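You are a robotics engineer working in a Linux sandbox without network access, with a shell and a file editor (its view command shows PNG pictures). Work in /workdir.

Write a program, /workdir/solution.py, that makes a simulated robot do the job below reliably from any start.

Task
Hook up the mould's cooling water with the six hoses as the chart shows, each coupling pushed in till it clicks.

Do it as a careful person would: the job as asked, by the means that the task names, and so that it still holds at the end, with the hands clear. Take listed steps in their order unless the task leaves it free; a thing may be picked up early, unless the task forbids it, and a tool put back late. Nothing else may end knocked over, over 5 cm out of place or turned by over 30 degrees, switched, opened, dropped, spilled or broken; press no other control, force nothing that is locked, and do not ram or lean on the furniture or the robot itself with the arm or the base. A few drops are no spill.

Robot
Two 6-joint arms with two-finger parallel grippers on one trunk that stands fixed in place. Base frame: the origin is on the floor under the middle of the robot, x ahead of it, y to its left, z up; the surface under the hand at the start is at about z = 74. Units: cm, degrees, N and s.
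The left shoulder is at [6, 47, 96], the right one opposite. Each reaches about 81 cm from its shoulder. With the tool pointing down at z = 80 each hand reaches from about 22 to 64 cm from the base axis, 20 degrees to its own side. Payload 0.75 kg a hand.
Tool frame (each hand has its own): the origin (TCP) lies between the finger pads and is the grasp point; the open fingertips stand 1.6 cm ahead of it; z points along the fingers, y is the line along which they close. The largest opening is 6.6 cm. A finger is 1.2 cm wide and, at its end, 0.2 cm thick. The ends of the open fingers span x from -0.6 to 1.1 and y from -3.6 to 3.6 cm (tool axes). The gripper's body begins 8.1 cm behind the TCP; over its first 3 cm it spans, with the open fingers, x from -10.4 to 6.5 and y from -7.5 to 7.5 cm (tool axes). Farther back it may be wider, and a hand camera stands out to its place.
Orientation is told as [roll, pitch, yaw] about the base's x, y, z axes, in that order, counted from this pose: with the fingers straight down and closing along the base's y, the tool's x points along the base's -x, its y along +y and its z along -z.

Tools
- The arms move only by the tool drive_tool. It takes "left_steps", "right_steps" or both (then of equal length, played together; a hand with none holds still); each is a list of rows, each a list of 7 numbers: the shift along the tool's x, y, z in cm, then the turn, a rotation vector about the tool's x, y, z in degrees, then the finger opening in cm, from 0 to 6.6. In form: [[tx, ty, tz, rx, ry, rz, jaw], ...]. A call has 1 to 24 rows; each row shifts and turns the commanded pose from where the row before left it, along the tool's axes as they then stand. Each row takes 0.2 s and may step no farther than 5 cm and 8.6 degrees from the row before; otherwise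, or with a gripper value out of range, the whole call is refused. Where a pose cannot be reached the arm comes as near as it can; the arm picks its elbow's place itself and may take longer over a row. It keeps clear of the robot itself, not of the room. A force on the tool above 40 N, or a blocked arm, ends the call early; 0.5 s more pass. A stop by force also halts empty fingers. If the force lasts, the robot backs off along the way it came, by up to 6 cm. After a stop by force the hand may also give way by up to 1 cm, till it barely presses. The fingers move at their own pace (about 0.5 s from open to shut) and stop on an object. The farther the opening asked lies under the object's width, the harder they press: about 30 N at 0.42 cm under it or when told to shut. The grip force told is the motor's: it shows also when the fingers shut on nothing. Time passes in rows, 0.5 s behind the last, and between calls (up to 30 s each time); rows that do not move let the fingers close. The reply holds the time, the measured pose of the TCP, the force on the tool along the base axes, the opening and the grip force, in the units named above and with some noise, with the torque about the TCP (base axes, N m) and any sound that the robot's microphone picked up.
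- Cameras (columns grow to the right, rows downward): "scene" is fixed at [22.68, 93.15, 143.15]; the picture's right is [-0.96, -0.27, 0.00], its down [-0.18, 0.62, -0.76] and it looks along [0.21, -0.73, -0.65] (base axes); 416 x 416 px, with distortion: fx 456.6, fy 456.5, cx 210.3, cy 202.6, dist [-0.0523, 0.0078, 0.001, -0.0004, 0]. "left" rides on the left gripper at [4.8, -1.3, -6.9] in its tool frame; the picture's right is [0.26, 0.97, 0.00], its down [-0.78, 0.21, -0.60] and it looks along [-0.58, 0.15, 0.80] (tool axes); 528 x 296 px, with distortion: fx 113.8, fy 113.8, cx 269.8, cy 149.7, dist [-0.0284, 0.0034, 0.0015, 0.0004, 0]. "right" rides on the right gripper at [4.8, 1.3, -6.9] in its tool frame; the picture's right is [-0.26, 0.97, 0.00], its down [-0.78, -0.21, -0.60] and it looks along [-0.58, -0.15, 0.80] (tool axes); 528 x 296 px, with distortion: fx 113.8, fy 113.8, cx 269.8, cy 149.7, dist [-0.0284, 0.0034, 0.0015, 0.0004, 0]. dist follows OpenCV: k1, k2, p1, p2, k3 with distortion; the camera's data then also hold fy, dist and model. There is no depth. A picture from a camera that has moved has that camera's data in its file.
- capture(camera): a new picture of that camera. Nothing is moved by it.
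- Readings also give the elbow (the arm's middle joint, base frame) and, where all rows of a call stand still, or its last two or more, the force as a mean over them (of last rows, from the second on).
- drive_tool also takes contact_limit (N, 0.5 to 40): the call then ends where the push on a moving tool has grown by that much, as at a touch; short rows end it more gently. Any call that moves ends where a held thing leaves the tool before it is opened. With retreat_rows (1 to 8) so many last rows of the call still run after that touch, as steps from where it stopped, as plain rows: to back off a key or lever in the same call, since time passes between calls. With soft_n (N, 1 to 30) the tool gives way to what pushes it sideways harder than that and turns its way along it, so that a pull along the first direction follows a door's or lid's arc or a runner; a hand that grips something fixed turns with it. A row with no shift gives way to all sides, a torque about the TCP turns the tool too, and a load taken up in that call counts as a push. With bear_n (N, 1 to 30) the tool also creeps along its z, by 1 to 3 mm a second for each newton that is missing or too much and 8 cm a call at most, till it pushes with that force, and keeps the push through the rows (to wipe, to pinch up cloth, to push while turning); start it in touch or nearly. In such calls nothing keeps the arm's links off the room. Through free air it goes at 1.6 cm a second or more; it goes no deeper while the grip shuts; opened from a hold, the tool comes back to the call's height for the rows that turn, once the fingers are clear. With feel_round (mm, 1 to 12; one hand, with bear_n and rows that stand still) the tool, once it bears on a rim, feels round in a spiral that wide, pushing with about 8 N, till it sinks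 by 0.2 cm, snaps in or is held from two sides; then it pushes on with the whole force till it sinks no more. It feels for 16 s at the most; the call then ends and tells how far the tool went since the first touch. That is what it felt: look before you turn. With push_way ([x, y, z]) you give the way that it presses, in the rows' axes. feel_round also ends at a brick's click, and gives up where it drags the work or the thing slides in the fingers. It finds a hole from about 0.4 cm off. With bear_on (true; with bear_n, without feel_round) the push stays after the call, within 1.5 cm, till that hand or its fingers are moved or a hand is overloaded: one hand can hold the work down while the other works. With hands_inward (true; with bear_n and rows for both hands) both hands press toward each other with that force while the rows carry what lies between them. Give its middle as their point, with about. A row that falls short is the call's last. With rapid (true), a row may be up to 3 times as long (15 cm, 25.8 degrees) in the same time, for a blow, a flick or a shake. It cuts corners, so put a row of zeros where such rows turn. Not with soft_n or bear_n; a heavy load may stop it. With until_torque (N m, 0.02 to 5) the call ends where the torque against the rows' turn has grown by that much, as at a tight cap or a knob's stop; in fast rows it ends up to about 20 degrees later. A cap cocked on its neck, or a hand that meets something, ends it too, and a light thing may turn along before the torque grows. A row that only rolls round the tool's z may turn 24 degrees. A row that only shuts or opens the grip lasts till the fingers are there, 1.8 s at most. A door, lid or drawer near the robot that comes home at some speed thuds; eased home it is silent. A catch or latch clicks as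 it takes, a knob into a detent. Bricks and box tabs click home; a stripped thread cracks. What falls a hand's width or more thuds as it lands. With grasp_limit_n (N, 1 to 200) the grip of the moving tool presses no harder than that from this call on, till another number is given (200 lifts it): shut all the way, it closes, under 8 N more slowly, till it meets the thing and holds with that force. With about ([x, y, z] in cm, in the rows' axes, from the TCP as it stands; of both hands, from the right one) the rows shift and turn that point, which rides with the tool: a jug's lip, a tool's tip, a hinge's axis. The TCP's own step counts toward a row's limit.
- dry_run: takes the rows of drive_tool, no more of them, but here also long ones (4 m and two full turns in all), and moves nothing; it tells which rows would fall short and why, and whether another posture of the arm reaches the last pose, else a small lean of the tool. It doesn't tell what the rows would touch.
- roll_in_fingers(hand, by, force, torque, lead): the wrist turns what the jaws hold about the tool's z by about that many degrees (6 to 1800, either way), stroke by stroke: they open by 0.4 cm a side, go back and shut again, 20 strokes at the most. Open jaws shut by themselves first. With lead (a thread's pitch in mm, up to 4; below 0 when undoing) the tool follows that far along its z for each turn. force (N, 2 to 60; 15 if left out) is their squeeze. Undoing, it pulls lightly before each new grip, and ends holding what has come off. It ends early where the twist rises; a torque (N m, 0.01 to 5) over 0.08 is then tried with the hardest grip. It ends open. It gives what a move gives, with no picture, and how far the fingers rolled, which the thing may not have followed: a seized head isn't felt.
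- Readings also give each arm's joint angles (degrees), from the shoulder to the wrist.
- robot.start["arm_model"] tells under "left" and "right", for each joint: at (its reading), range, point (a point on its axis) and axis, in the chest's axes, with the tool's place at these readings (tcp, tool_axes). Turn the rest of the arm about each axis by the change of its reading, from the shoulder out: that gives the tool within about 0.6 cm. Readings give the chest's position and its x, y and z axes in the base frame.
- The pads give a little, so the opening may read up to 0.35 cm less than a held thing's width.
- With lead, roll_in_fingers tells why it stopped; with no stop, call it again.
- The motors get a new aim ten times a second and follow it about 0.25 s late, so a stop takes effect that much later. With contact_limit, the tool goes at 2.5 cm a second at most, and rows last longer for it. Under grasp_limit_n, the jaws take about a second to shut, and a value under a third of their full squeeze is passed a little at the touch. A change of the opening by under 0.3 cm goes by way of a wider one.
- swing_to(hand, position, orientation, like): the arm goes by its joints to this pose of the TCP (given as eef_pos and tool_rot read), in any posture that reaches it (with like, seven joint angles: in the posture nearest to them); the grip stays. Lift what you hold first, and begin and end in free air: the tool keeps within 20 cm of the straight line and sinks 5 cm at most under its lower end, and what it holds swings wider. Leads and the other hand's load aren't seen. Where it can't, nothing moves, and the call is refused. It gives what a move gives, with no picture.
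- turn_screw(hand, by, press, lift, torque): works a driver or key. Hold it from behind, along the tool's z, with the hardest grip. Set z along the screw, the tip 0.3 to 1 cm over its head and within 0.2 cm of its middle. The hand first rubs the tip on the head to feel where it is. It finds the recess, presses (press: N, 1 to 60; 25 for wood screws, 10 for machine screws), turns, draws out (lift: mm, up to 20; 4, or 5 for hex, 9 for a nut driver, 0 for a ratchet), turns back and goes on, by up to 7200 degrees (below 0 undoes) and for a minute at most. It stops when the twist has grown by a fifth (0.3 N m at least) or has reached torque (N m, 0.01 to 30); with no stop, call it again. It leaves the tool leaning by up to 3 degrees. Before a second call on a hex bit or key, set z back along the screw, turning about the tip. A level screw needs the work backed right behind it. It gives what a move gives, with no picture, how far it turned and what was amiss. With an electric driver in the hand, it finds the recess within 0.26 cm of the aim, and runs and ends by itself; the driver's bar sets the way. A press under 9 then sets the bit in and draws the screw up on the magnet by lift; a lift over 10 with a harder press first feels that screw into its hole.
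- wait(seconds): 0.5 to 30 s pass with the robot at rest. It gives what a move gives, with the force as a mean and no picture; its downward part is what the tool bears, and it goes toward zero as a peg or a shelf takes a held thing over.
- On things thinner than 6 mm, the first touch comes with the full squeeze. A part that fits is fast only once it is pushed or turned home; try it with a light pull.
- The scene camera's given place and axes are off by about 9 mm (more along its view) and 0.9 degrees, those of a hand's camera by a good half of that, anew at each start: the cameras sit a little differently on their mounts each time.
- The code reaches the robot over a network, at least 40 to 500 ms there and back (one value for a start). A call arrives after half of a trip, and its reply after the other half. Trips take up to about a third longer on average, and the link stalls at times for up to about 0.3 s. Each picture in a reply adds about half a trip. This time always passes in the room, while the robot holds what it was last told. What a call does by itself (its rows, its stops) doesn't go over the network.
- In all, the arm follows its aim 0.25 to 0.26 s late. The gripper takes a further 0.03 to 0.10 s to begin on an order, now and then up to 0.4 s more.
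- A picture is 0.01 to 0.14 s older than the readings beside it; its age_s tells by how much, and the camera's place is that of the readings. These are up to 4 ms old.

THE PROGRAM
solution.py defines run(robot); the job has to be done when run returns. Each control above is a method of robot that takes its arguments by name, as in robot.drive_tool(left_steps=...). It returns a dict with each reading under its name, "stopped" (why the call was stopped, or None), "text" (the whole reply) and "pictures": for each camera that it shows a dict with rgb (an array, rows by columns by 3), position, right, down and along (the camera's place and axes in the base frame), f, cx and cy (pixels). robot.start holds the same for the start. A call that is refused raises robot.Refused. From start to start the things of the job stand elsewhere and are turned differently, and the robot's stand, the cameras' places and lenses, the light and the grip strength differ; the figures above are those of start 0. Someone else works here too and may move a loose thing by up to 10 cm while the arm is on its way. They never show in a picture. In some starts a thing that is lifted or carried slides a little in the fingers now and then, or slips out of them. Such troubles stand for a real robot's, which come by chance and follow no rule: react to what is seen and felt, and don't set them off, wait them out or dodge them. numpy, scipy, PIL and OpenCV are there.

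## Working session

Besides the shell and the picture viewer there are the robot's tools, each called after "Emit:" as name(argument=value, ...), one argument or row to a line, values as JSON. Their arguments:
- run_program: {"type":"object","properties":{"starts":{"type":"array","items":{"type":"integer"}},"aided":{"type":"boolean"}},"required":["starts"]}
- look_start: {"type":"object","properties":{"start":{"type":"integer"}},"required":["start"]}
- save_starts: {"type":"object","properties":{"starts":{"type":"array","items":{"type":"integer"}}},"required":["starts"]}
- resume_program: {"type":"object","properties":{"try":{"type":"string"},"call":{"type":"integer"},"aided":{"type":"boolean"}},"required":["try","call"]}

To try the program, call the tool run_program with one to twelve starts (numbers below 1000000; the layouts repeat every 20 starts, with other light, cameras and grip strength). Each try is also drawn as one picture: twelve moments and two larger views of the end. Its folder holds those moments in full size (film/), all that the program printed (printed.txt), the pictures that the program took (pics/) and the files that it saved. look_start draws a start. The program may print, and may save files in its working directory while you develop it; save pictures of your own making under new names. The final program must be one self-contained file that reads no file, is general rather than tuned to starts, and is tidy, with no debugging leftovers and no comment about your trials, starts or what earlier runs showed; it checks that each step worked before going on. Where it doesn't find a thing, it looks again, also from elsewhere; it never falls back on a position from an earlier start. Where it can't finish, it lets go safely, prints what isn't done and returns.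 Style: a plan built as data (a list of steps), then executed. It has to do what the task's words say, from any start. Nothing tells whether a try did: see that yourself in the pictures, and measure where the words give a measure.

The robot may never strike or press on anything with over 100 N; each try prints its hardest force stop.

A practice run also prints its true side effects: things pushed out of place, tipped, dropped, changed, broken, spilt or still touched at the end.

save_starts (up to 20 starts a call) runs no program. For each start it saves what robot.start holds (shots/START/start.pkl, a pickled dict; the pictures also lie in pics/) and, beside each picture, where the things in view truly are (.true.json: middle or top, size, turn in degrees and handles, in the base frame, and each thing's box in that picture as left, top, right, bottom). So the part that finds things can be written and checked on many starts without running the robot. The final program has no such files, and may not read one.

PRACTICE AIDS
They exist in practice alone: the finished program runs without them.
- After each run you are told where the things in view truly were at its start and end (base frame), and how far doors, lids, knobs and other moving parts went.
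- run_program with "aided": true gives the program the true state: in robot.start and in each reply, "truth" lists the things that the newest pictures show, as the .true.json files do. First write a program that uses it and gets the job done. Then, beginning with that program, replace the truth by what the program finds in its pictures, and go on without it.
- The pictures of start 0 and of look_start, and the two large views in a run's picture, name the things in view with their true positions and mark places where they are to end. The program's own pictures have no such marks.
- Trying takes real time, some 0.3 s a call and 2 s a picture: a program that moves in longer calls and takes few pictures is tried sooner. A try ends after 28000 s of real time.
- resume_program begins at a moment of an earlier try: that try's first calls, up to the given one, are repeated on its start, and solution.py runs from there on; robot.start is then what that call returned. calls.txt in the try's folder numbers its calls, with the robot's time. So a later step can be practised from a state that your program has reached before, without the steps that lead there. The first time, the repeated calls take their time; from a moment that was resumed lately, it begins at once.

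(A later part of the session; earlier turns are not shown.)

```bash
cd /workdir && sed -n 480,980p src/f_job.py
```

```text
            if not done or self.tip()[0] < depth - 0.9:
                return False
            if depth > -1 and norm(self.tip()[1:]) < 0.07:
                break
        self.arm.move(self.pose(-0.2), touch=True)
        note('enter', self.tip(), self.arm.force, tip=self.arm)  #DEV
        self.arm.move(self.pose(0.5), touch=True)
        note('enter', self.tip(), self.arm.force, tip=self.arm)  #DEV
        return True

    def push(self):
        """Push harder and harder along the port's axis, till the coupling clicks or the fingers
        slide along it. False if its tip has missed the hole."""
        arm, axes, drift, stops = self.arm, frame_along(self.axis), np.zeros(3), 0
        slid = 1.85 if arm.width > SLEEVE_WIDTH else 2.8
        self.R = turn(np.cross(self.R @ self.held.axis, self.axis + 0.01 * UP)) @ self.R
        for force, left, up in self.PUSHES:
            aim = np.array([0, left, up + 0.003 * force])
            for share in (1, 0.7):
                p, R = self.pose(self.tip()[0] + 0.2)
                stops += not arm.press(p + axes @ (aim - drift), R, share * force * self.axis)
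                note('push', force, self.tip(), arm.force, arm.clicked, tip=arm)  #DEV
                if not arm.clicked:
                    break
            drift += (self.tip() - aim) * [0, 0.4, 0.4] * (left == up == 0)
            least = np.interp(force, (7, 14, 19, 23), (-0.3, 0.25, 0.5, 0.6))
            if arm.clicked or stops > 2 or not least < self.tip()[0] < slid:
                break
        return arm.clicked or self.tip()[0] > 0.6

    def regrip(self):
        """Grip the coupling that hangs in the port behind its sleeve."""
        arm = self.arm
        hanging = Coupling(self.held.colour, self.mouth - (TIP - DETENT) * self.axis,
                           unit(self.axis + 0.04 * UP))
        arm.move((grasp_place(hanging, self.R, FERRULE - 1, 0.75), self.R), touch=True)
        seen = fit_coupling([arm.look()], hanging, (0.3, 0.2, 0.1, 0.1, 2, 2))
        note('hanging', hanging, seen, true=seen)  #DEV
        if seen.found < 0.3:
            return False
        for spot in (FERRULE - 0.1, FERRULE - 0.7):
            if arm.width > SLEEVE_WIDTH:
                let_go(arm)
                p = grasp_place(seen, self.R, spot, 1.2)
                arm.move((p - 0.5 * self.axis, self.R))
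                arm.move((p, self.R), touch=True)
                arm.grip(0)
                note('regrip', arm.force, arm.pose()[0] - p, tip=arm)  #DEV
        held = seen.seen_from(*arm.pose())
        self.held = Coupling(held.colour, held.centre * [1, 0, 1], unit(held.axis * [1, 0, 1]))
        return arm.width > 0.7

    def holds(self):
        """Whether the coupling stays in the port under a light pull."""
        depth = self.tip()[0]
        for pull in (0.5, 1.2):
            self.arm.press(self.pose(depth)[0] - pull * self.axis, self.R, -6 * pull * self.axis)
        note('PULL', self.tip()[0] - depth, self.arm.force, tip=self.arm)  #DEV
        return self.arm.width > 0.7 and self.tip()[0] > depth - 0.9

    def push_home(self):
        """Let go of the coupling in the port. Till it has clicked, take it again and push against
        the back of its sleeve; if that does not help, take it out."""
        arm = self.arm
        self.bench.begun.add(self.port)
        for attempt in range(4):
            let_go(arm)
            if not arm.clicked and self.regrip():
                self.push()
                arm.grip(0)
                if attempt and not arm.clicked:
                    arm.clicked = self.holds()
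                    if not arm.clicked:
                        self.draw_back()
                        return self.give_up()
        let_go(arm)
        note('released', arm.force, tip=arm)  #DEV
        return arm.clicked

    def draw_back(self):
        self.bench.begun.discard(self.port)
        self.arm.move(self.pose(-0.3), self.pose(-1.8), self.sight_pose(-4.5), touch=True)

    def give_up(self):
        """Lay the coupling down in front of the port."""
        arm, (p, R) = self.arm, self.arm.pose()
        if arm.width > 0.5:
            p = np.r_[p[:2], max(p[2], TABLE_Z + 2.6)]
            low = (p + self.held.at([-1, 1]) @ R.T)[:, 2].min()
            drop = np.clip(low - LYING_Z - 0.7, 0, p[2] - TABLE_Z - 2.4)
            place = self.bench.open_spot(self.port) - R @ self.held.centre
            place = arm.within_reach(np.r_[place[:2], p[2]], R, 58.5)
            arm.move((p, R), (place, R), (place - drop * UP, R), touch=True)
        arm.grip(GRASP_JAW)
        return False

    def resume(self):
        """Go on with a coupling that has been gripped where it hung in the port."""
        self.mouth = self.mouth + frame_along(self.axis) @ (self.tip() - [DETENT, 0, 0])
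        self.R, self.arm.clicked = self.arm.pose()[1], False
        return self.push_home()

    def run(self, view, most):
        """True once it has clicked; each new try aims a little differently."""
        for nudge in ([0, 0, 0.03], [-0.2, 0, 0.14], [-0.1, 0, -0.12]):
            if not self.aim(view, most):
                break
            self.mouth = self.mouth + frame_along(self.axis) @ nudge
            self.arm.clicked = False
            if self.sweep() and self.lead_in() and self.push():
                return self.push_home()
            self.draw_back()
            view = self.arm.look()
        return self.give_up()


class Job:
    def __init__(self, robot):
        self.arms = [Arm(robot, 'left'), Arm(robot, 'right')]
        self.bench = None
        self.failures = []
        self.last_laid = Coupling('none', np.zeros(3), heading(0))

    def take_turn(self, arm):
        for other in self.arms:
            if other is not arm:
                park(other)

    # ---- looking

    def survey(self):
        """Find the ports, the couplings and the errors of the hands and their cameras."""
        views, sights, result = [[], []], [], None
        for poses in SURVEYS:
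            for hand, arm in enumerate(self.arms):
                self.take_turn(arm)
                for x, y, z, pitch in poses:
                    arm.move((np.array([x, y * arm.sign, z]), hand_along(heading(0), pitch)))
                    views[hand].append(arm.look())
                arm.mount_error = find_mount_error(views[hand])
                sights += [(hand, arm.correct(view), find_rings(view))
                           for view, pose in zip(views[hand][-len(poses):], poses) if pose[3] > 20]
            result = adjust_survey(self.arms, sights)
            if result:
                break
        if not result:
            return False
        self.bench = Bench(result[0])
        for arm, offset, own in zip(self.arms, result[1], views):
            arm.offset = offset
            note('hand', arm.mount_error, np.degrees(offset))  #DEV
            for view in map(arm.correct, own[:2]):
                self.bench.take_stock(view, view.p + [17, 0, 0], 26)
        note('blocks', result[0] * [1, 1, 57.3])  #DEV
        return True

    def look_from(self, p, R):
        """A picture from about this pose, taken with the nearer hand."""
        arm = min(self.arms, key=lambda arm: norm(p[:2] - arm.shoulder[:2])
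                  + 0.2 * norm(p[:2] - arm.pose()[0][:2]))
        self.take_turn(arm)
        rise(arm, OPEN, (arm.within_reach(p, R), R))
        return arm.look()

    def look_over(self, place, limit=14):
        """The loose couplings around a place, paired where the doubt stays under the limit."""
        p = np.array([np.clip(place[0] - 11, 27, 52), place[1], 98])
        view = self.look_from(p, hand_along(heading(0), np.clip(1.6 * (place[0] - p[0]), 2, 18)))
        seen = self.bench.take_stock(view, place, 22)
        for colour in {coupling.colour for coupling in seen}:
            find_mates(view, [c for c in seen if c.colour == colour]
                       + list(map(self.bench.seated, self.bench.half_plugged(colour))), limit)
        return seen

    def look_closely(self, arm, coupling, within):
        """Find a coupling again in a new picture. The result is that, and the coupling or None."""
        view = arm.look()
        seen = find_couplings(view, [coupling.colour],
                              view.on_level(coupling.centre - view.p, LYING_Z), 8)
        refitted = [c for c in [fit_loose(view, coupling)] if c.found > 0.45]

        def change(new):
            return (norm(np.cross(new.centre - coupling.centre, unit(new.centre - view.p)))
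                    + 3 * norm((new.axis - coupling.axis)[:2]))

        def alike(couplings):
            return [c for c in couplings if change(c) < within and not self.bench.is_port(view, c)]
        return view, min(alike(seen) or alike(refitted), key=change, default=None)

    def examine(self, coupling):
        """A coupling as it shows with its whole hose; None if it is no longer there."""
        for looks, aside in enumerate((0, 7, -7)):
            if coupling and not coupling.mate:
                place = coupling.centre + frame_along(coupling.axis) @ [-7, aside, 0]
                near = [(norm(c.centre - coupling.centre), c)
                        for c in self.look_over(place, 12 + 2 * looks) if c.colour == coupling.colour]
                coupling = cheapest(near + [(12, coupling if looks < 2 else None)])[1]
        return coupling

    def find_hose(self, ports):
        """An end of a free hose for these ports: of one that lies before them, else of the
        outermost. None if there is none on the bench or on the blocks."""
        bench, front = self.bench, self.bench.front(ports)
        side = np.sign(front[1] - bench.middle)
        for looks, (x, y) in enumerate(grid((42, 60, 34), (45, 25, 5, -15, -35, -50))):
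            known = [c for c in bench.loose if c.colour == PORT_COLOURS[ports[0]]
                     and (looks > 2 or norm(c.centre - front) < 40)
                     and (not c.mate or c.mate.port is None)]
            best = max(known, default=None, key=lambda c: side * c.centre[1] + 40 * min(c.found, 0.6)
                       + 40 * bench.in_the_way(c.centre, ports) - 8 * self.failed_at(c))
            coupling = self.examine(best)
            note('choices', known, coupling, coupling and coupling.mate, coupling and coupling.side)  #DEV
            if coupling and bench.is_free(coupling):
                return coupling
            bench.loose = [c for c in bench.loose if c not in (best, coupling)]
            self.look_over(np.array([x, bench.middle + y * side, 0]))
        return None

    def find_second_end(self, port):
        """The loose end of the hose that is plugged into this port, or None."""
        bench, colour = self.bench, PORT_COLOURS[port]
        due = bench.landing(port, bench.plugged)
        for x, y, limit in ((-8, 0, 14), (-6, 6, 18), (-8, -8, 18), (2, 0, 26), (-14, -4, 18),
                            (-6, -18, 18), (-11, 2, 26)):
            seen = [c for c in self.look_over(due + [x, y * side_of(port), 0], limit)
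                    if c.colour == colour]
            # Where the pairing is doubtful, only a coupling that lies where it is due will do.
            ends = [c for c in seen if bench.hangs_in(c, partner(port)) or (
                (c.mate.port == port if c.mate else limit > 20)
                and (limit < 20 or norm(c.centre - due) < 9))]
            note('choices', ends)  #DEV
            if ends:
                return min(ends, key=lambda c: norm(c.centre - due) - 30 * bool(c.mate))
        return None

    # ---- handling

    def failed_at(self, coupling, spots=SPOTS):
        """How often a coupling could not be taken by these spots where this one lies."""
        return sum(norm((coupling.centre - place)[:2]) < 1.8
                   for place, spot in self.failures if spot in spots)

    def approach(self, coupling, holds):
        """Bring the open fingers over a coupling, looking again on the way. The result is the
        arm, the coupling (None if it cannot be taken) and the way to take it. A coupling that lies
        half hidden and has been missed before is tried for even if a look does not find it."""
        bench, hidden = self.bench, self.failed_at(coupling) > 0
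        tried = {spot: 4 * self.failed_at(coupling, [spot]) for spot in SPOTS}
        cost, arm, grasp = bench.plan_grasp(coupling, holds, tried)
        note('grasp', cost, arm.side, *grasp)  #DEV
        holds = {hold: later for hold, later in holds.items() if arm in hold}
        self.take_turn(arm)
        level = Coupling(coupling.colour, coupling.centre, unit(coupling.axis * [1, 1, 0.3]))
        p, R = grasp_pose(level, *grasp[:2])
        p = p + [0, 0, 7] - 2 * level.axis
        while bench.crowding(p - UP, R, 5) > 0:
            p = p + UP
        p = arm.within_reach(p, R, 58.5)
        rise(arm, 4.5, (np.r_[p[:2], max(p[2] + 1, 89)], R), (p, R))
        view, seen = self.look_closely(arm, coupling, 3.5)
        note('hover', seen, true=seen)  #DEV
        if not seen and not hidden:
            return arm, None, grasp
        coupling, arm.jaw = seen or coupling, GRASP_JAW
        spots = {spot: cost + tried[spot] for spot, cost in spot_costs(view, coupling).items()}
        for _ in range(3):
            cost, _, grasp = bench.plan_grasp(coupling, holds, spots)
            note('grasp', cost, *grasp[:2], 'spot', grasp[2])  #DEV
            p, R = grasp_pose(coupling, *grasp)
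            crowding, away = bench.crowding(p, R, GRASP_JAW), unit(UP - R[:, 2])
            if crowding > 9 or not arm.move((p + 4.5 * away, R), (p + 2.6 * away, R)):
                return arm, None, grasp
            _, seen = self.look_closely(arm, coupling, 1.5)
            note('near', seen, true=seen)  #DEV
            if not seen and not hidden:
                return arm, None, grasp
            coupling = seen or coupling
            if bench.crowding(*grasp_pose(coupling, *grasp), GRASP_JAW) < crowding + 2.5:
                break
        return arm, coupling, grasp

    def pick(self, coupling, holds):
        """Grip a coupling. The result is the arm and the coupling in its tool's axes, or None.
        The grasp counts as a failure till it has served its purpose."""
        bench, ends = self.bench, coupling.ends()
        arm, coupling, grasp = self.approach(coupling, holds)
        self.failures.append((ends[0].centre, grasp[2]))
        bench.loose = [Coupling(c.colour, c.centre, c.axis, c.found) for c in bench.loose
                       if c not in ends]
        if not coupling:
            return None
        if abs(coupling.axis[2]) < 0.1:
            coupling.axis = unit(coupling.axis * [1, 1, 0])
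        p, R = grasp_pose(coupling, *grasp)
        away = unit(UP - R[:, 2])
        free = arm.move((p + 1.7 * away, R))
        if free and abs((arm.pose()[0] - p - 1.7 * away) @ R[:, 1]) > 0.2:
            free = arm.move((p + 1.4 * away, R))
        if not free:
            return None
        arm.move((p, R), touch=True)
        note('down', (arm.pose()[0] - p) @ frame_along(coupling.axis), arm.force)  #DEV
        if not arm.grip(0):
            arm.grip(0)
        note('width', arm.width, arm.force, LOG[-1][5][arm.side + '_grip_force'] if LOG[-1][0] == 'move' else '')  #DEV
        if not 0.5 < arm.width < 2.0:
            arm.grip(GRASP_JAW)
            return None
        return arm, coupling.seen_from(*arm.pose())

    def lay_down(self, arm, held, place):
        """Lift a hose by the held end till it hangs free, and lay that end down at this place."""
        self.last_laid = Coupling(held.colour, place, heading(0))
        R = hand_for(held, heading(0))
        p = place - R @ held.centre
        p[2] = max(p[2], LYING_Z + 1) + 1.2
        if carry(arm, held, hanging_height(held), p, R, np.zeros(3)):
            arm.grip(GRASP_JAW)

    def lay_out(self, ends, ports, goal):
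        """Take a hose by the handiest of these ends and lay it near the goal, clear of the ports.
        If it has just been laid out and its ends still cross, the other end serves better."""
        bench, holds = self.bench, list(itertools.product(self.arms, PITCHES, SPOTS))
        off, last = cheapest([(norm((c.at(TIP) - self.last_laid.at(TIP))[:2])
                               + 3 * norm(c.axis - self.last_laid.axis), c) for c in ends])
        coupling = min(ends, key=lambda c: bench.plan_grasp(c, dict.fromkeys(holds, 0))[0]
                       - 4 * c.found + 3 * self.failed_at(c) + 7 * (c is last and off < 6))
        places = {arm: bench.free_place(arm, coupling, ports, goal) for arm in self.arms}
        note('=== park', 'P' if ports else 'T', coupling, coupling.side, list(places.values()), job=self)  #DEV
        picked = self.pick(coupling, {hold: places[hold[0]][0] for hold in holds})
        if picked:
            self.failures.pop()
            self.lay_down(*picked, places[picked[0]][1])
        self.look_below()

    def look_below(self):
        """See what lies where the last hand has been at work."""
        self.look_over(min(self.arms, key=lambda arm: arm.read_p[2]).read_p - [5, 0, 0])

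    def plug(self, coupling, port, wary=False):
        """Take a coupling to a port and plug it in. If wary, it goes in only when the hose's second
        end is seen to lie on the proper side."""
        bench = self.bench
        note('=== plug', port, coupling, job=self)  #DEV
        holds = bench.entry_costs(self.arms, port)
        picked = self.pick(coupling, holds)
        if not picked:
            return False
        arm, held = picked
        insertion = Insertion(bench, arm, held, port)
        if port in bench.begun and norm(insertion.tip() - [DETENT, 0, 0]) < 1.5:
            return insertion.resume()
        p, R = insertion.sight_pose(-4.5)
        if partner(port) in bench.plugged:
            if arm.width < SLEEVE_WIDTH and norm((coupling.centre - bench.open_spot(port))[:2]) < 6:
                return insertion.give_up()
            height, detour = PORT_Z + min(3 + 0.3 * norm(p - arm.pose()[0]), 9), np.zeros(3)
        else:
            height, detour = hanging_height(held), bench.detour(port, bench.plugged)
        if not carry(arm, held, height, p, R, detour):
            return False
        view = arm.look()
        if wary and not insertion.trails(view):
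            note('ASTRAY')  #DEV
            front = bench.front((port, partner(port)))
            self.lay_down(arm, held, bench.free_place(arm, held, (), front)[1])
            return False
        return insertion.run(view, min(holds.values()) + SECOND_GRASP)

    def mark_plugged(self, port):
        self.bench.plugged.add(port)
        self.failures.pop()

    # ---- the steps of the plan

    def make_room(self, *ports):
        """Move other hoses out of the place that the one between these ports will take."""
        bench = self.bench
        front, colour = bench.front(ports), PORT_COLOURS[ports[0]]
        for _ in range(0 if bench.plugged & set(ports) else TRIES):
            self.look_over(front - [3, 0, 0])
            own = self.find_hose(ports)
            strays = [c for c in bench.loose if own and c not in own.ends() and c.found > 0.5
                      and bench.in_the_way(c.centre, ports) and bench.block_gap(c.centre) > 0.3
                      and bench.is_free(c) and self.failed_at(c) < 2]
            if not strays:
                break
            stray = self.examine(max(strays, key=lambda c: c.found - self.failed_at(c)))
            if stray and bench.is_free(stray):
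                alike = [c.centre[1] for c in bench.loose + list(map(bench.seated, bench.plugged))
                         if c.colour == stray.colour and c not in stray.ends()]
                side = (bench.middle - front[1] if stray.colour == colour
                        else stray.centre[1] - np.mean(alike or [bench.middle]))
                self.lay_out(stray.ends(), ports, [40, bench.middle + 34 * np.sign(side), 0])

    def plug_first_end(self, port, other):
        """Plug an end of a free hose into the port. A hose that does not lie in a flat U, or that
        cannot be taken by the right end, is laid out anew first."""
        bench, ports, tries = self.bench, (port, other), 0
        for attempt in range(0 if bench.plugged & set(ports) else TRIES + 3):
            hose = self.find_hose(ports)
            if not hose:
                break
            holds = bench.entry_costs(self.arms, port)
            fit = [c for c in hose.ends() if bench.hangs_in(c, port) or c.side == side_of(port)
                   and bench.plan_grasp(c, holds)[0] + 2.5 * self.failed_at(c) < SECOND_GRASP]
            if not fit:
                self.lay_out(hose.ends(), (), bench.front(ports) - [5, 0, 0])
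            elif self.plug(fit[0], port, wary=tries < 3):
                self.mark_plugged(port)
                break
            else:
                note('FAILED', port)  #DEV
                tries += 1
                self.look_below()

    def plug_second_end(self, *ports):
        """Plug the loose end of the hose that sits in one of these ports into the other."""
        bench = self.bench
        free, taken = sorted(ports, key=lambda port: port in bench.plugged)
        for _ in range(TRIES if bench.plugged & set(ports) == {taken} else 0):
            coupling = self.find_second_end(taken)
            if not coupling:
                break
            if self.plug(coupling, free):
                self.mark_plugged(free)
                break
            note('FAILED', free)  #DEV

    def inspect(self):
        """Look at all the ports; one that shows empty has to be plugged again."""
        bench = self.bench
        for first in (8, 4, 0):
            axis = bench.axes[first]
            view = self.look_from(bench.mouths[first:first + 4].mean(0) - 11 * axis + 12.5 * UP,
                                  hand_along(axis, 42))
            for _, place in find_rings(view):
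                off = norm(np.cross(bench.mouths - view.p, unit(place - view.p)))
                due, shifts = bench.seated(int(off.argmin())), grid([0], *[np.arange(-2, 3) * 0.3] * 2)
                if off.min() < 1.2 and likeness(view, due.colour, due.centre + shifts,
                                                due.axis + 0 * shifts).max() < 0.46:
                    note('EMPTY', due.port)  #DEV
                    bench.plugged.discard(due.port)
        for arm in self.arms:
            arm.popped = False

    def clear_hands(self):
        for arm in sorted(self.arms, key=lambda arm: arm.pose()[0][2]):
            let_go(arm)
            park(arm)


def make_plan(bench, arms):
    """The steps of the job. In each half the red hose lies inside the blue one; these four go in
    the order that leaves the hands the most room. The black ones come last."""
    @functools.cache
    def entry_cost(port, neighbours):
        later = copy.copy(bench)
        later.plugged = neighbours
        return min(later.entry_costs(arms, port).values())

    def cost(hoses):
        ports = sum(hoses, ())
        return (0.1 * sum(bench.in_the_way(c.centre, hoses[0]) for c in bench.loose)
                + sum(bench.landing_cost(ports[i], ports[:i]) for i in range(0, len(ports), 2))
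                + 0.4 * sum(entry_cost(port, frozenset(ports[:i]) & {port - 1, port + 1})
                            for i, port in enumerate(ports)))

    def orders(half):
        for hoses in itertools.permutations(map(ports_of, half[:2])):
            yield from itertools.product(*[(ports, ports[::-1]) for ports in hoses])

    hoses = min((first + second for halves in itertools.permutations(CHART)
                 for first, second in itertools.product(*map(orders, halves))), key=cost)
    note('cost', cost(hoses))  #DEV
    loops = sorted((ports_of(half[2]) for half in CHART), reverse=hoses[-1] > hoses[0])
    return [(action, *ports) for ports in [*hoses, *loops]
            for action in ('make_room', 'plug_first_end', 'plug_second_end')] + [('inspect',)]


def run(robot):
    job = Job(robot)
    plan = make_plan(job.bench, job.arms) if resumed(job) or job.survey() else []  #DEV plan = make_plan(job.bench, job.arms) if job.survey() else []
    note('plan', plan[1::3])  #DEV
    plugged = job.bench.plugged if plan else set()
    for action, *ports in (plan * 2)[:STEPS]:  #DEV for action, *ports in plan * 2:
        try:
            getattr(job, action)(*ports)
            if any(arm.popped for arm in job.arms):
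                job.inspect()
        except (robot.Refused, ArithmeticError, ValueError) as error:
            print('Step', action, [PORTS[port] for port in ports], 'broke off:', error)
            import traceback; note('EXCEPTION', traceback.format_exc())  #DEV
            job.clear_hands()
        if action == 'inspect' and len(plugged) == len(PORTS):
            break
    job.clear_hands()
    save_log(job)  #DEV
    missing = [name for port, name in enumerate(PORTS) if port not in plugged]
    print('Not connected: ' + ', '.join(missing) if missing else 'All six hoses are connected.')
```

```bash
cd /workdir && cp -r src src_028 && cat src/z_dev.py && cat dev/sum.py
```

```text
import os, pickle, sys, time
np.set_printoptions(precision=2, suppress=True, linewidth=250)
LOG, LAST, STEPS = [], {'t': 0, 'calls': 0, 'T0': time.time()}, 99
Coupling.__repr__ = lambda c: '%s(%.2f %.2f %.2f y%.0f r%.0f f%.2f)' % (c.colour[2], *c.centre, np.degrees(np.arctan2(c.axis[1], c.axis[0])), np.degrees(np.arcsin(c.axis[2])), c.found)
def _near(p):
    T = [t for t in LAST.get('truth') or [] if t['name'] == 'hose coupling']
    if not T: return None
    t = min(T, key=lambda t: norm(np.array(t['centre']) - p))
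    return Coupling('true', np.array(t['centre']), heading(np.radians(t['yaw'] + 90), np.radians(t.get('tilt', 90) - 90)))
def note(*a, true=None, tip=None, job=None):
    s = ' '.join(f'{x:.2f}' if isinstance(x, float) else str(x).replace('\n', '') for x in a).replace('np.float64', '')
    if true is not None and _near(true.centre): s += f' TRUE {_near(true.centre)}'
    if tip is not None and _near(tip.pose()[0]):
        c = _near(tip.pose()[0]); s += f' w{tip.width} TIP {c.centre + 3 * c.axis} ' + ' '.join(str(c).split()[3:5])
    LOG.append(('note', s))
    if job: LOG.append(('state', LAST['t'], _state(job))); save_log(job)
    if 'quiet' in LAST: print(s)
    else:
        with open('notes.txt', 'a') as f: print(f"{LAST['t']:.0f} c{LAST['calls']} p{sum(l[0] == 'pic' for l in LOG) - 1} {s}", file=f)
def _state(job):
    b = job.bench
    return dict(mouths=b.mouths, axes=b.axes, plugged=set(b.plugged), loose=[(c.colour, c.centre, c.axis, c.found) for c in b.loose],
                arms=[{k: copy.deepcopy(v) for k, v in vars(a).items() if k != 'robot'} for a in job.arms], calls=LAST['calls']) if b else None
def _bench(st):
    b = Bench(np.c_[st['mouths'][::4, :2], np.arctan2(st['axes'][::4, 1], st['axes'][::4, 0])])
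    b.plugged, b.begun, b.loose = set(st['plugged']), set(st['plugged']), [Coupling(*c) for c in st['loose']]
    return b
def log_move(arm, before, aims, reply):
    LAST.update(t=reply['t'], truth=reply.get('truth'), calls=LAST['calls'] + 1)
    LOG.append(('move', arm.side, np.array(aims), before, arm.q, reply, sys._getframe(2).f_code.co_name))
    ex = [l for l in reply['text'].split('\n') if l and not l.startswith(('t:', 'left', 'right', 'chest', 'stops so', 'heard: snap'))]
    if ex or reply['stopped']: note('EXTRA', reply['stopped'], ex)
def log_picture(arm, picture):
    LAST['calls'] += 1
    LOG.append(('pic', arm.side, picture, (arm.read_p, arm.read_R, arm.q, arm.width), (arm.offset, arm.mount_error), LAST.get('truth'), sys._getframe(2).f_code.co_name))
def save_log(job):
    with open('log.pkl', 'wb') as f: pickle.dump((LOG, _state(job), time.time() - LAST['T0']), f)
def resumed(job):
    t = job.arms[0].robot.start['t']
    if t < 1: return False
    L = pickle.load(open('/workdir/runs/' + open('/workdir/resume.txt').read().strip() + '/log.pkl', 'rb'))[0]
    st = min((l for l in L if l[0] == 'state'), key=lambda l: abs(l[1] - t))[2]
    job.bench = _bench(st)
    for a, d in zip(job.arms, st['arms']): vars(a).update(d)
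    LAST['calls'] = st['calls']
    return True
import sys,re
for run in sys.argv[1:]:
    d='/workdir/runs/'+run.replace('_','_start');print('##',run)
    cur='';looks=0
    for l in open(d+'/notes.txt'):
        t,c,p,rest=l.rstrip().split(' ',3);w=rest.split()
        nums=lambda s:[float(x) for x in re.findall(r'-?\d+\.?\d*',s)]
        if w[0]=='choices': looks+=1
        elif w[0]=='===':
            if cur:print(cur)
            cur=f'{t} {c} {p} L{looks} >{w[2]}';looks=0
        elif w[0]=='grasp':
            cur+=f' {w[2][0]}' if w[2] in('left','right') else f' k{float(w[1]):.1f} p{w[2]}'+(f' r{w[3]}' if w[3]!='0' else '')+(f' s{w[5]}' if w[5]!='-0.70' else '')
        elif w[0] in('hover','near') and w[1]=='None': cur+=f' NO-{w[0]}({p})'
        elif w[0]=='down':
            n=nums(rest)
            if max(map(abs,n[:3]))>.3: cur+=f' down{n[:3]}'
        elif w[0]=='width': cur+=f' w{w[1]}' if abs(float(w[1])-1.66)>.06 else ''
        elif w[0]=='held': n=nums(rest);cur+=f' h{n[4]:.0f}'+(f'?{n[5]:.2f}' if n[5]<.65 else '')
        elif w[0]=='port': n=nums(rest);cur+=f',?{n[3]:.2f}' if n[3]<.7 else ''
        elif w[0]=='entry' and float(w[1])>2: cur+=f' E{w[1]}'
        elif w[0]=='push':
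            n=nums(rest)
            if not cur.endswith('!'): cur=re.sub(r' P\S*$','',cur)+f' P{n[0]:.0f}@{n[1]:.1f}'+('!' if 'True' in rest else '')
        elif w[0]=='regrip': cur+=' RG'+re.search(r' w([\d.]+)',rest).group(1) if ' w' in rest else ' RG'
        elif w[0]=='EXTRA': cur+=f' X{c}<'+re.sub(r'None |the |\W*commanded pose.*','',rest[6:])[:34]+'>'
        elif w[0]=='FAILED': cur+=' FAIL'
        elif w[0]=='trails': cur+=' t'+'/'.join('%.0f'%nums(x)[1] for x in rest.split('array')[1:] if nums(x)[1]>1.8)
        elif w[0]=='plan': pass
        elif w[0].isupper() : cur+=' '+rest[:60]
    print(cur,'L',looks)
```

Emit:
run_program(
  starts=[140,142,153,156,157,159,141,143,145,146,150,152],
  aided=true,
)

```text
start 140: the program ran to its end; ended at 688 s after 423 calls; force stops 0; side effects: none; picture: runs/028_start140/film.png
truly, at the start (base frame, cm): black hose middle [46.5, 57.3, 74.6]; hose coupling middle [56.1, 57.3, 74.9], turned -112.0 degrees; hose coupling middle [53.4, 50.6, 74.9], turned -112.0 degrees; red hose middle [34.3, 38.8, 74.6]; hose coupling middle [44.6, 39.0, 74.9], turned -109.0 degrees; hose coupling middle [42.2, 32.2, 74.9], turned -109.0 degrees; blue hose middle [33.0, 19.2, 74.6]; hose coupling middle [45.4, 17.9, 74.9], turned -113.0 degrees; hose coupling middle [42.7, 11.3, 74.9], turned -113.0 degrees; blue hose middle [26.4, 3.1, 74.6]; hose coupling middle [38.8, 4.0, 74.9], turned -103.0 degrees; hose coupling middle [37.3, -3.0, 74.9], turned -102.0 degrees; red hose middle [29.7, -9.9, 74.6]; hose coupling middle [39.8, -8.4, 74.9], turned -102.0 degrees; hose coupling middle [38.4, -15.4, 74.9], turned -102.0 degrees; black hose middle [33.9, -29.4, 74.6]
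truly, at the end (base frame, cm): black hose middle [47.1, 37.4, 77.7]; hose coupling middle [56.4, 40.2, 78.2], turned -98.0 degrees; hose coupling middle [55.3, 32.1, 78.2], turned -99.0 degrees; red hose middle [43.2, 21.2, 77.6]; hose coupling middle [54.0, 23.4, 78.2], turned -98.0 degrees; hose coupling middle [51.4, 16.3, 78.2], turned -90.0 degrees; blue hose middle [41.6, 21.2, 77.0]; hose coupling middle [54.5, 27.4, 78.2], turned -96.0 degrees; hose coupling middle [51.4, 12.2, 78.2], turned -92.0 degrees; blue hose middle [40.8, 1.0, 76.7]; hose coupling middle [51.4, 7.9, 78.2], turned -89.0 degrees; hose coupling middle [52.8, -8.0, 78.1], turned -116.0 degrees; red hose middle [43.9, 0.5, 76.8]; hose coupling middle [51.4, 3.8, 78.2], turned -93.0 degrees; hose coupling middle [54.7, -4.3, 78.1], turned -111.0 degrees; black hose middle [41.0, -11.6, 77.6]
All six hoses are connected.

start 142: the program ran to its end; ended at 899 s after 545 calls; force stops 0; side effects: none; picture: runs/028_start142/film.png
truly, at the start (base frame, cm): black hose middle [35.3, 23.3, 74.6]; hose coupling middle [44.8, 24.1, 74.9], turned -108.0 degrees; hose coupling middle [42.6, 17.2, 74.9], turned -108.0 degrees; red hose middle [34.9, 3.0, 74.6]; hose coupling middle [41.7, 10.6, 74.9], turned -62.0 degrees; hose coupling middle [45.1, 4.3, 74.9], turned -62.0 degrees; blue hose middle [31.9, -10.8, 74.6]; hose coupling middle [43.3, -5.7, 74.9], turned -83.0 degrees; hose coupling middle [44.2, -12.9, 74.9], turned -83.0 degrees; blue hose middle [42.2, -16.1, 76.4]; hose coupling middle [53.7, -19.9, 74.9], turned -125.0 degrees; hose coupling middle [49.6, -25.7, 74.9], turned -125.0 degrees; red hose middle [30.3, -27.7, 74.6]; hose coupling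 middle [38.6, -21.7, 74.9], turned -75.0 degrees; hose coupling middle [40.5, -28.7, 74.9], turned -75.0 degrees; black hose middle [41.4, -39.0, 74.6]
truly, at the end (base frame, cm): black hose middle [47.9, 8.3, 77.7]; hose coupling middle [55.0, 15.0, 78.1], turned -72.0 degrees; hose coupling middle [57.6, 7.3, 78.3], turned -72.0 degrees; red hose middle [49.0, -4.8, 77.2]; hose coupling middle [60.3, -1.0, 78.1], turned -75.0 degrees; hose coupling middle [56.4, -8.8, 78.2], turned -88.0 degrees; blue hose middle [46.4, -5.2, 76.6]; hose coupling middle [59.1, 2.9, 78.1], turned -73.0 degrees; hose coupling middle [56.4, -12.8, 78.1], turned -92.0 degrees; blue hose middle [45.8, -24.9, 78.9]; hose coupling middle [56.4, -17.2, 78.2], turned -89.0 degrees; hose coupling middle [58.0, -33.3, 78.2], turned -104.0 degrees; red hose middle [48.2, -25.1, 77.4]; hose coupling middle [56.4, -21.2, 78.2], turned -92.0 degrees; hose coupling middle [59.0, -29.3, 78.2], turned -102.0 degrees; black hose middle [47.4, -39.9, 77.7]
All six hoses are connected.

start 153: the program ran to its end; ended at 720 s after 454 calls; force stops 0; side effects: none; picture: runs/028_start153/film.png
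truly, at the start (base frame, cm): black hose middle [45.1, 42.0, 74.6]; hose coupling middle [51.9, 48.7, 74.9], turned -68.0 degrees; hose coupling middle [54.7, 42.0, 74.9], turned -68.0 degrees; red hose middle [30.4, 23.7, 74.6]; hose coupling middle [40.1, 27.3, 74.9], turned -90.0 degrees; hose coupling middle [40.1, 20.1, 74.9], turned -89.0 degrees; blue hose middle [26.4, 5.9, 74.6]; hose coupling middle [38.5, 8.9, 74.9], turned -93.0 degrees; hose coupling middle [38.2, 1.7, 74.9], turned -93.0 degrees; blue hose middle [25.9, -9.0, 74.6]; hose coupling middle [36.9, -3.2, 74.9], turned -79.0 degrees; hose coupling middle [38.3, -10.2, 74.9], turned -79.0 degrees; red hose middle [29.0, -22.8, 74.6]; hose coupling middle [38.6, -19.1, 74.9], turned -89.0 degrees; hose coupling middle [38.8, -26.1, 74.9], turned -88.0 degrees; black hose middle [33.3, -36.2, 74.6]
truly, at the end (base frame, cm): black hose middle [42.7, 24.1, 77.6]; hose coupling middle [50.0, 30.6, 78.2], turned -73.0 degrees; hose coupling middle [52.4, 22.8, 78.2], turned -74.0 degrees; red hose middle [43.7, 10.5, 77.5]; hose coupling middle [54.9, 14.4, 78.2], turned -75.0 degrees; hose coupling middle [51.4, 6.3, 78.2], turned -90.0 degrees; blue hose middle [41.2, 10.0, 76.9]; hose coupling middle [53.7, 18.4, 78.1], turned -73.0 degrees; hose coupling middle [51.4, 2.2, 78.2], turned -91.0 degrees; blue hose middle [41.0, -8.2, 76.5]; hose coupling middle [51.4, -2.1, 78.2], turned -90.0 degrees; hose coupling middle [53.4, -15.8, 78.1], turned -113.0 degrees; red hose middle [43.8, -8.8, 77.7]; hose coupling middle [51.4, -6.2, 78.2], turned -93.0 degrees; hose coupling middle [54.9, -12.0, 78.2], turned -109.0 degrees; black hose middle [41.8, -20.1, 77.6]
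All six hoses are connected.

start 156: the program ran to its end; ended at 831 s after 457 calls; force stops 0; side effects: none; picture: runs/028_start156/film.png
truly, at the start (base frame, cm): black hose middle [52.6, 35.6, 74.6]; hose coupling middle [62.1, 34.2, 74.9], turned -120.0 degrees; hose coupling middle [58.5, 28.0, 74.9], turned -120.0 degrees; red hose middle [33.1, 4.8, 74.6]; hose coupling middle [42.2, 9.0, 74.9], turned -85.0 degrees; hose coupling middle [42.9, 3.8, 74.9], turned -75.0 degrees; blue hose middle [32.3, -15.1, 75.2]; hose coupling middle [43.5, -12.3, 75.2], turned 117.0 degrees; hose coupling middle [43.7, -15.2, 75.0], turned 77.0 degrees; blue hose middle [41.6, -20.8, 74.6]; hose coupling middle [53.7, -17.6, 74.9], turned -92.0 degrees; hose coupling middle [53.4, -24.8, 74.9], turned -92.0 degrees; red hose middle [31.7, -30.5, 74.6]; hose coupling middle [41.8, -28.6, 74.9], turned -100.0 degrees; hose coupling middle [40.5, -35.7, 74.9], turned -100.0 degrees; black hose middle [35.7, -51.5, 74.6]
truly, at the end (base frame, cm): black hose middle [44.7, 11.8, 77.7]; hose coupling middle [52.8, 17.2, 78.1], turned -81.0 degrees; hose coupling middle [54.1, 9.2, 78.2], turned -82.0 degrees; red hose middle [46.4, -5.1, 77.6]; hose coupling middle [55.5, 0.4, 78.2], turned -81.0 degrees; hose coupling middle [56.4, -8.7, 78.2], turned -90.0 degrees; blue hose middle [44.2, -5.2, 77.6]; hose coupling middle [56.4, -12.8, 78.2], turned 88.0 degrees; hose coupling middle [54.8, 4.5, 78.1], turned 102.0 degrees; blue hose middle [45.9, -24.2, 76.8]; hose coupling middle [56.4, -17.1, 78.2], turned -89.0 degrees; hose coupling middle [58.0, -33.4, 78.1], turned -116.0 degrees; red hose middle [48.8, -25.0, 77.1]; hose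 coupling middle [56.4, -21.2, 78.2], turned -92.0 degrees; hose coupling middle [59.8, -29.7, 78.1], turned -112.0 degrees; black hose middle [46.2, -37.2, 77.7]
All six hoses are connected.

start 157: the program ran to its end; ended at 1029 s after 519 calls; force stops 0; side effects: none; picture: runs/028_start157/film.png
truly, at the start (base frame, cm): black hose middle [31.1, 25.7, 74.6]; hose coupling middle [37.0, 33.3, 74.9], turned -60.0 degrees; hose coupling middle [40.6, 27.0, 74.9], turned -60.0 degrees; red hose middle [30.3, 11.5, 75.1]; hose coupling middle [38.6, 16.7, 75.0], turned -78.0 degrees; hose coupling middle [39.9, 13.4, 74.9], turned -60.0 degrees; blue hose middle [26.3, 6.9, 74.8]; hose coupling middle [38.1, 4.6, 75.0], turned -117.0 degrees; hose coupling middle [36.6, 0.4, 74.9], turned -106.0 degrees; blue hose middle [30.7, -15.5, 74.6]; hose coupling middle [39.2, -6.4, 74.9], turned -60.0 degrees; hose coupling middle [42.8, -12.6, 74.9], turned -60.0 degrees; red hose middle [40.6, -26.4, 75.2]; hose coupling middle [49.8, -22.2, 74.9], turned -87.0 degrees; hose coupling middle [50.3, -29.4, 75.0], turned -85.0 degrees; black hose middle [26.1, -29.2, 74.6]
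truly, at the end (base frame, cm): black hose middle [40.2, 15.8, 77.6]; hose coupling middle [47.2, 22.7, 78.2], turned -70.0 degrees; hose coupling middle [49.9, 15.0, 78.2], turned -71.0 degrees; red hose middle [42.5, 3.4, 77.9]; hose coupling middle [51.4, 1.2, 78.2], turned 93.0 degrees; hose coupling middle [52.7, 6.8, 78.1], turned 104.0 degrees; blue hose middle [39.8, 2.7, 77.1]; hose coupling middle [51.4, 10.6, 78.2], turned -71.0 degrees; hose coupling middle [51.4, -2.9, 78.2], turned -91.0 degrees; blue hose middle [41.8, -15.7, 76.9]; hose coupling middle [51.4, -7.2, 78.2], turned -88.0 degrees; hose coupling middle [55.1, -22.5, 78.1], turned -95.0 degrees; red hose middle [44.1, -15.8, 78.5]; hose coupling middle [51.4, -11.3, 78.2], turned -91.0 degrees; hose coupling middle [55.4, -18.4, 78.2], turned -92.0 degrees; black hose middle [46.0, -30.9, 77.7]
All six hoses are connected.

start 159: the program ran to its end; ended at 1043 s after 524 calls; force stops 1, the hardest at 40 N; side effects: none; picture: runs/028_start159/film.png
truly, at the start (base frame, cm): black hose middle [42.8, 31.9, 74.6]; hose coupling middle [52.3, 33.3, 74.9], turned -104.0 degrees; hose coupling middle [50.6, 26.3, 74.9], turned -104.0 degrees; red hose middle [30.9, 2.5, 74.6]; hose coupling middle [40.6, 6.1, 74.9], turned -90.0 degrees; hose coupling middle [40.6, -1.1, 74.9], turned -90.0 degrees; blue hose middle [34.5, -10.6, 74.6]; hose coupling middle [46.6, -7.6, 74.9], turned -93.0 degrees; hose coupling middle [46.3, -14.8, 74.9], turned -93.0 degrees; blue hose middle [33.2, -19.7, 77.1]; hose coupling middle [44.7, -18.5, 75.0], turned 111.0 degrees; hose coupling middle [44.9, -20.3, 75.4], turned 18.0 degrees; red hose middle [24.5, -25.5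, 74.6]; hose coupling middle [34.1, -21.6, 74.9], turned -89.0 degrees; hose coupling middle [34.3, -29.1, 74.9], turned -90.0 degrees; black hose middle [32.5, -47.7, 74.6]
truly, at the end (base frame, cm): black hose middle [40.8, 9.1, 77.7]; hose coupling middle [48.7, 14.7, 78.2], turned -80.0 degrees; hose coupling middle [50.2, 6.7, 78.2], turned -80.0 degrees; red hose middle [42.0, -5.8, 77.5]; hose coupling middle [51.8, -1.9, 78.1], turned -82.0 degrees; hose coupling middle [51.4, -8.7, 78.2], turned -90.0 degrees; blue hose middle [41.5, -23.6, 76.2]; hose coupling middle [51.3, -17.2, 78.1], turned -89.0 degrees; hose coupling middle [54.4, -30.5, 78.1], turned -114.0 degrees; blue hose middle [39.6, -6.2, 77.8]; hose coupling middle [51.4, -12.9, 78.2], turned 89.0 degrees; hose coupling middle [51.1, 2.1, 78.2], turned 102.0 degrees; red hose middle [44.5, -24.1, 77.8]; hose coupling middle [51.4, -21.2, 78.2], turned -92.0 degrees; hose coupling middle [56.0, -26.8, 78.2], turned -110.0 degrees; black hose middle [42.7, -34.6, 77.7]
All six hoses are connected.

start 141: the program ran to its end; ended at 747 s after 451 calls; force stops 0; side effects: none; picture: runs/028_start141/film.png
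truly, at the start (base frame, cm): black hose middle [44.6, 43.2, 74.6]; hose coupling middle [50.5, 50.7, 74.9], turned -60.0 degrees; hose coupling middle [54.1, 44.5, 74.9], turned -60.0 degrees; red hose middle [31.5, 18.7, 74.6]; hose coupling middle [40.1, 24.4, 74.9], turned -77.0 degrees; hose coupling middle [41.7, 17.4, 74.9], turned -77.0 degrees; blue hose middle [33.2, 2.7, 74.6]; hose coupling middle [42.6, 11.0, 74.9], turned -65.0 degrees; hose coupling middle [45.6, 4.5, 74.9], turned -65.0 degrees; blue hose middle [31.6, -2.0, 75.3]; hose coupling middle [42.8, -0.1, 75.0], turned 112.0 degrees; hose coupling middle [43.2, -2.9, 75.1], turned 72.0 degrees; red hose middle [38.7, -18.2, 74.6]; hose coupling middle [49.1, -18.7, 74.9], turned -113.0 degrees; hose coupling middle [46.0, -25.7, 74.9], turned -115.0 degrees; black hose middle [35.8, -37.7, 74.6]
truly, at the end (base frame, cm): black hose middle [40.5, 28.4, 77.7]; hose coupling middle [49.4, 32.3, 78.1], turned -91.0 degrees; hose coupling middle [49.2, 24.2, 78.2], turned -92.0 degrees; red hose middle [40.7, 10.2, 77.6]; hose coupling middle [49.1, 15.3, 78.2], turned -90.0 degrees; hose coupling middle [51.4, 6.3, 78.2], turned -90.0 degrees; blue hose middle [38.9, 10.2, 77.0]; hose coupling middle [49.1, 19.4, 78.2], turned -88.0 degrees; hose coupling middle [51.4, 2.2, 78.2], turned -92.0 degrees; blue hose middle [41.3, -12.3, 77.7]; hose coupling middle [53.7, -19.2, 78.2], turned 102.0 degrees; hose coupling middle [51.4, -2.2, 78.2], turned 94.0 degrees; red hose middle [42.5, -12.0, 77.6]; hose coupling middle [51.3, -6.4, 78.2], turned -87.0 degrees; hose coupling middle [52.6, -15.2, 78.2], turned -77.0 degrees; black hose middle [47.5, -30.1, 77.6]
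All six hoses are connected.

start 143: the program ran to its end; ended at 830 s after 496 calls; force stops 0; side effects: none; picture: runs/028_start143/film.png
truly, at the start (base frame, cm): black hose middle [42.5, 46.8, 74.6]; hose coupling middle [51.7, 49.6, 74.9], turned -96.0 degrees; hose coupling middle [51.0, 42.4, 74.9], turned -95.0 degrees; red hose middle [30.2, 17.5, 74.6]; hose coupling middle [39.4, 22.2, 74.9], turned -84.0 degrees; hose coupling middle [40.2, 15.0, 74.9], turned -84.0 degrees; blue hose middle [26.6, 8.5, 74.6]; hose coupling middle [38.9, 10.5, 74.9], turned -98.0 degrees; hose coupling middle [38.0, 3.4, 74.9], turned -98.0 degrees; blue hose middle [27.8, -3.0, 74.6]; hose coupling middle [40.3, -3.0, 74.9], turned -107.0 degrees; hose coupling middle [38.2, -9.9, 74.9], turned -107.0 degrees; red hose middle [36.9, -15.2, 74.6]; hose coupling middle [46.9, -12.6, 74.9], turned -96.0 degrees; hose coupling middle [46.1, -19.8, 74.9], turned -96.0 degrees; black hose middle [37.6, -35.0, 74.6]
truly, at the end (base frame, cm): black hose middle [40.7, 25.9, 77.7]; hose coupling middle [48.7, 31.5, 78.2], turned -79.0 degrees; hose coupling middle [50.1, 23.5, 78.2], turned -79.0 degrees; red hose middle [42.0, 10.0, 77.6]; hose coupling middle [51.9, 14.8, 78.2], turned -80.0 degrees; hose coupling middle [51.4, 6.3, 78.2], turned -89.0 degrees; blue hose middle [39.8, 9.8, 77.0]; hose coupling middle [51.1, 18.9, 78.2], turned -78.0 degrees; hose coupling middle [51.4, 2.2, 78.2], turned -91.0 degrees; blue hose middle [39.6, -10.5, 77.2]; hose coupling middle [51.4, -2.2, 78.2], turned -88.0 degrees; hose coupling middle [50.5, -19.5, 78.2], turned -93.0 degrees; red hose middle [41.4, -10.5, 77.6]; hose coupling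 middle [51.4, -6.3, 78.2], turned -90.0 degrees; hose coupling middle [50.6, -15.4, 78.2], turned -91.0 degrees; black hose middle [41.6, -28.2, 77.7]
All six hoses are connected.

start 145: the program ran to its end; ended at 827 s after 443 calls; force stops 0; side effects: none; picture: runs/028_start145/film.png
truly, at the start (base frame, cm): black hose middle [29.3, 29.6, 74.6]; hose coupling middle [37.5, 34.6, 74.9], turned -81.0 degrees; hose coupling middle [38.6, 27.5, 74.9], turned -81.0 degrees; red hose middle [28.3, 17.1, 74.6]; hose coupling middle [38.2, 20.2, 74.9], turned -93.0 degrees; hose coupling middle [37.8, 13.0, 74.9], turned -93.0 degrees; blue hose middle [27.0, -3.8, 74.9]; hose coupling middle [33.3, 6.7, 74.9], turned -47.0 degrees; hose coupling middle [36.8, 3.3, 74.9], turned -38.0 degrees; blue hose middle [31.1, -5.4, 75.3]; hose coupling middle [38.1, -15.2, 75.0], turned -160.0 degrees; hose coupling middle [35.6, -16.3, 74.9], turned -141.0 degrees; red hose middle [23.9, -32.5, 74.6]; hose coupling middle [30.7, -24.7, 74.9], turned -61.0 degrees; hose coupling middle [34.1, -31.0, 74.9], turned -61.0 degrees; black hose middle [35.0, -38.8, 74.6]
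truly, at the end (base frame, cm): black hose middle [39.7, 24.6, 77.6]; hose coupling middle [49.0, 27.6, 78.2], turned -97.0 degrees; hose coupling middle [48.0, 19.5, 78.2], turned -97.0 degrees; red hose middle [37.1, 6.5, 77.6]; hose coupling middle [46.9, 10.7, 78.2], turned -96.0 degrees; hose coupling middle [46.4, 1.4, 78.2], turned -92.0 degrees; blue hose middle [35.6, 6.6, 77.2]; hose coupling middle [47.4, 14.8, 78.2], turned -94.0 degrees; hose coupling middle [46.4, -2.8, 78.2], turned -93.0 degrees; blue hose middle [36.2, -16.0, 77.6]; hose coupling middle [49.0, -22.4, 78.2], turned 94.0 degrees; hose coupling middle [46.4, -7.2, 78.1], turned 92.0 degrees; red hose middle [38.0, -15.8, 77.5]; hose coupling middle [46.4, -11.3, 78.2], turned -90.0 degrees; hose coupling middle [48.6, -18.3, 78.2], turned -84.0 degrees; black hose middle [41.2, -32.0, 77.7]
All six hoses are connected.

start 146: the program ran to its end; ended at 692 s after 443 calls; force stops 0; side effects: none; picture: runs/028_start146/film.png
truly, at the start (base frame, cm): black hose middle [35.9, 41.2, 74.6]; hose coupling middle [45.4, 42.6, 74.9], turned -104.0 degrees; hose coupling middle [43.7, 35.6, 74.9], turned -104.0 degrees; red hose middle [33.4, 21.2, 74.6]; hose coupling middle [42.6, 25.7, 74.9], turned -85.0 degrees; hose coupling middle [43.3, 18.5, 74.9], turned -85.0 degrees; blue hose middle [26.3, 12.0, 74.6]; hose coupling middle [38.8, 11.6, 74.9], turned -109.0 degrees; hose coupling middle [36.4, 4.8, 74.9], turned -109.0 degrees; blue hose middle [30.5, -7.5, 74.6]; hose coupling middle [41.2, -1.0, 74.9], turned -76.0 degrees; hose coupling middle [43.0, -8.0, 74.9], turned -75.0 degrees; red hose middle [28.7, -20.0, 74.6]; hose coupling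 middle [38.9, -18.3, 74.9], turned -101.0 degrees; hose coupling middle [37.5, -25.4, 74.9], turned -101.0 degrees; black hose middle [26.0, -33.8, 74.6]
truly, at the end (base frame, cm): black hose middle [43.4, 27.0, 77.7]; hose coupling middle [51.9, 31.8, 78.2], turned -85.0 degrees; hose coupling middle [52.6, 23.6, 78.2], turned -86.0 degrees; red hose middle [42.8, 10.9, 77.3]; hose coupling middle [53.3, 14.8, 78.1], turned -87.0 degrees; hose coupling middle [51.4, 6.3, 78.2], turned -90.0 degrees; blue hose middle [40.7, 10.6, 77.0]; hose coupling middle [52.9, 18.9, 78.1], turned -83.0 degrees; hose coupling middle [51.4, 2.2, 78.2], turned -93.0 degrees; blue hose middle [39.6, -9.2, 76.8]; hose coupling middle [51.4, -2.2, 78.1], turned -88.0 degrees; hose coupling middle [50.6, -18.5, 78.1], turned -107.0 degrees; red hose middle [41.9, -9.4, 77.6]; hose coupling middle [51.3, -6.2, 78.2], turned -93.0 degrees; hose coupling middle [51.7, -14.6, 78.2], turned -104.0 degrees; black hose middle [39.8, -24.6, 77.7]
All six hoses are connected.

start 150: the program ran to its end; ended at 775 s after 452 calls; force stops 0; side effects: none; picture: runs/028_start150/film.png
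truly, at the start (base frame, cm): black hose middle [49.2, 34.8, 74.6]; hose coupling middle [58.7, 33.7, 74.9], turned -119.0 degrees; hose coupling middle [55.2, 27.3, 74.9], turned -119.0 degrees; red hose middle [38.9, 3.5, 74.6]; hose coupling middle [47.3, 9.4, 74.9], turned -75.0 degrees; hose coupling middle [49.1, 2.4, 74.9], turned -75.0 degrees; blue hose middle [38.0, -11.0, 74.6]; hose coupling middle [48.6, -4.5, 74.9], turned -75.0 degrees; hose coupling middle [50.4, -11.5, 74.9], turned -75.0 degrees; blue hose middle [33.1, -22.5, 74.6]; hose coupling middle [45.3, -20.1, 74.9], turned -96.0 degrees; hose coupling middle [44.6, -27.3, 74.9], turned -96.0 degrees; red hose middle [33.6, -41.6, 74.6]; hose coupling middle [40.8, -34.3, 74.9], turned -65.0 degrees; hose coupling middle [43.9, -40.8, 74.9], turned -65.0 degrees; black hose middle [34.6, -51.2, 74.6]
truly, at the end (base frame, cm): black hose middle [45.1, 11.7, 77.8]; hose coupling middle [53.6, 16.5, 78.2], turned -86.0 degrees; hose coupling middle [54.2, 8.4, 78.3], turned -86.0 degrees; red hose middle [46.1, -5.5, 77.7]; hose coupling middle [54.9, -0.5, 78.1], turned -85.0 degrees; hose coupling middle [56.4, -8.7, 78.2], turned -89.0 degrees; blue hose middle [44.0, -5.3, 77.1]; hose coupling middle [54.5, 3.6, 78.2], turned -83.0 degrees; hose coupling middle [56.4, -12.8, 78.1], turned -92.0 degrees; blue hose middle [44.7, -24.0, 77.0]; hose coupling middle [56.4, -17.1, 78.2], turned -89.0 degrees; hose coupling middle [56.0, -33.1, 78.2], turned -106.0 degrees; red hose middle [47.2, -24.4, 77.5]; hose coupling middle [56.4, -21.2, 78.2], turned -92.0 degrees; hose coupling middle [57.1, -29.1, 78.2], turned -104.0 degrees; black hose middle [45.2, -39.1, 77.7]
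All six hoses are connected.

start 152: the program ran to its end; ended at 677 s after 424 calls; force stops 0; side effects: none; picture: runs/028_start152/film.png
truly, at the start (base frame, cm): black hose middle [46.3, 37.6, 74.6]; hose coupling middle [55.9, 37.4, 74.9], turned -113.0 degrees; hose coupling middle [53.1, 30.8, 74.9], turned -113.0 degrees; red hose middle [37.2, 8.8, 74.6]; hose coupling middle [45.2, 15.3, 74.9], turned -71.0 degrees; hose coupling middle [47.3, 8.9, 74.9], turned -69.0 degrees; blue hose middle [31.8, -0.2, 74.6]; hose coupling middle [43.7, -1.6, 74.9], turned -112.0 degrees; hose coupling middle [42.9, -4.7, 74.9], turned -96.0 degrees; blue hose middle [39.7, -19.8, 74.6]; hose coupling middle [51.4, -15.6, 74.9], turned -87.0 degrees; hose coupling middle [51.8, -22.8, 74.9], turned -87.0 degrees; red hose middle [38.0, -29.4, 74.6]; hose coupling middle [48.3, -29.0, 74.9], turned -108.0 degrees; hose coupling middle [46.0, -35.8, 74.9], turned -108.0 degrees; black hose middle [40.7, -47.6, 74.6]
truly, at the end (base frame, cm): black hose middle [44.5, 16.8, 77.7]; hose coupling middle [53.2, 21.1, 78.2], turned -88.0 degrees; hose coupling middle [53.3, 12.9, 78.2], turned -89.0 degrees; red hose middle [45.5, -0.9, 77.6]; hose coupling middle [53.7, 4.1, 78.2], turned -88.0 degrees; hose coupling middle [56.4, -3.8, 78.2], turned -89.0 degrees; blue hose middle [43.5, -0.8, 77.0]; hose coupling middle [53.6, 8.2, 78.2], turned -85.0 degrees; hose coupling middle [56.4, -7.8, 78.2], turned -91.0 degrees; blue hose middle [44.9, -20.8, 77.1]; hose coupling middle [56.4, -12.2, 78.2], turned -88.0 degrees; hose coupling middle [56.1, -29.9, 78.2], turned -94.0 degrees; red hose middle [46.8, -20.9, 77.4]; hose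 coupling middle [56.4, -16.3, 78.1], turned -90.0 degrees; hose coupling middle [56.3, -25.8, 78.2], turned -92.0 degrees; black hose middle [47.1, -38.5, 77.7]
All six hoses are connected.
```

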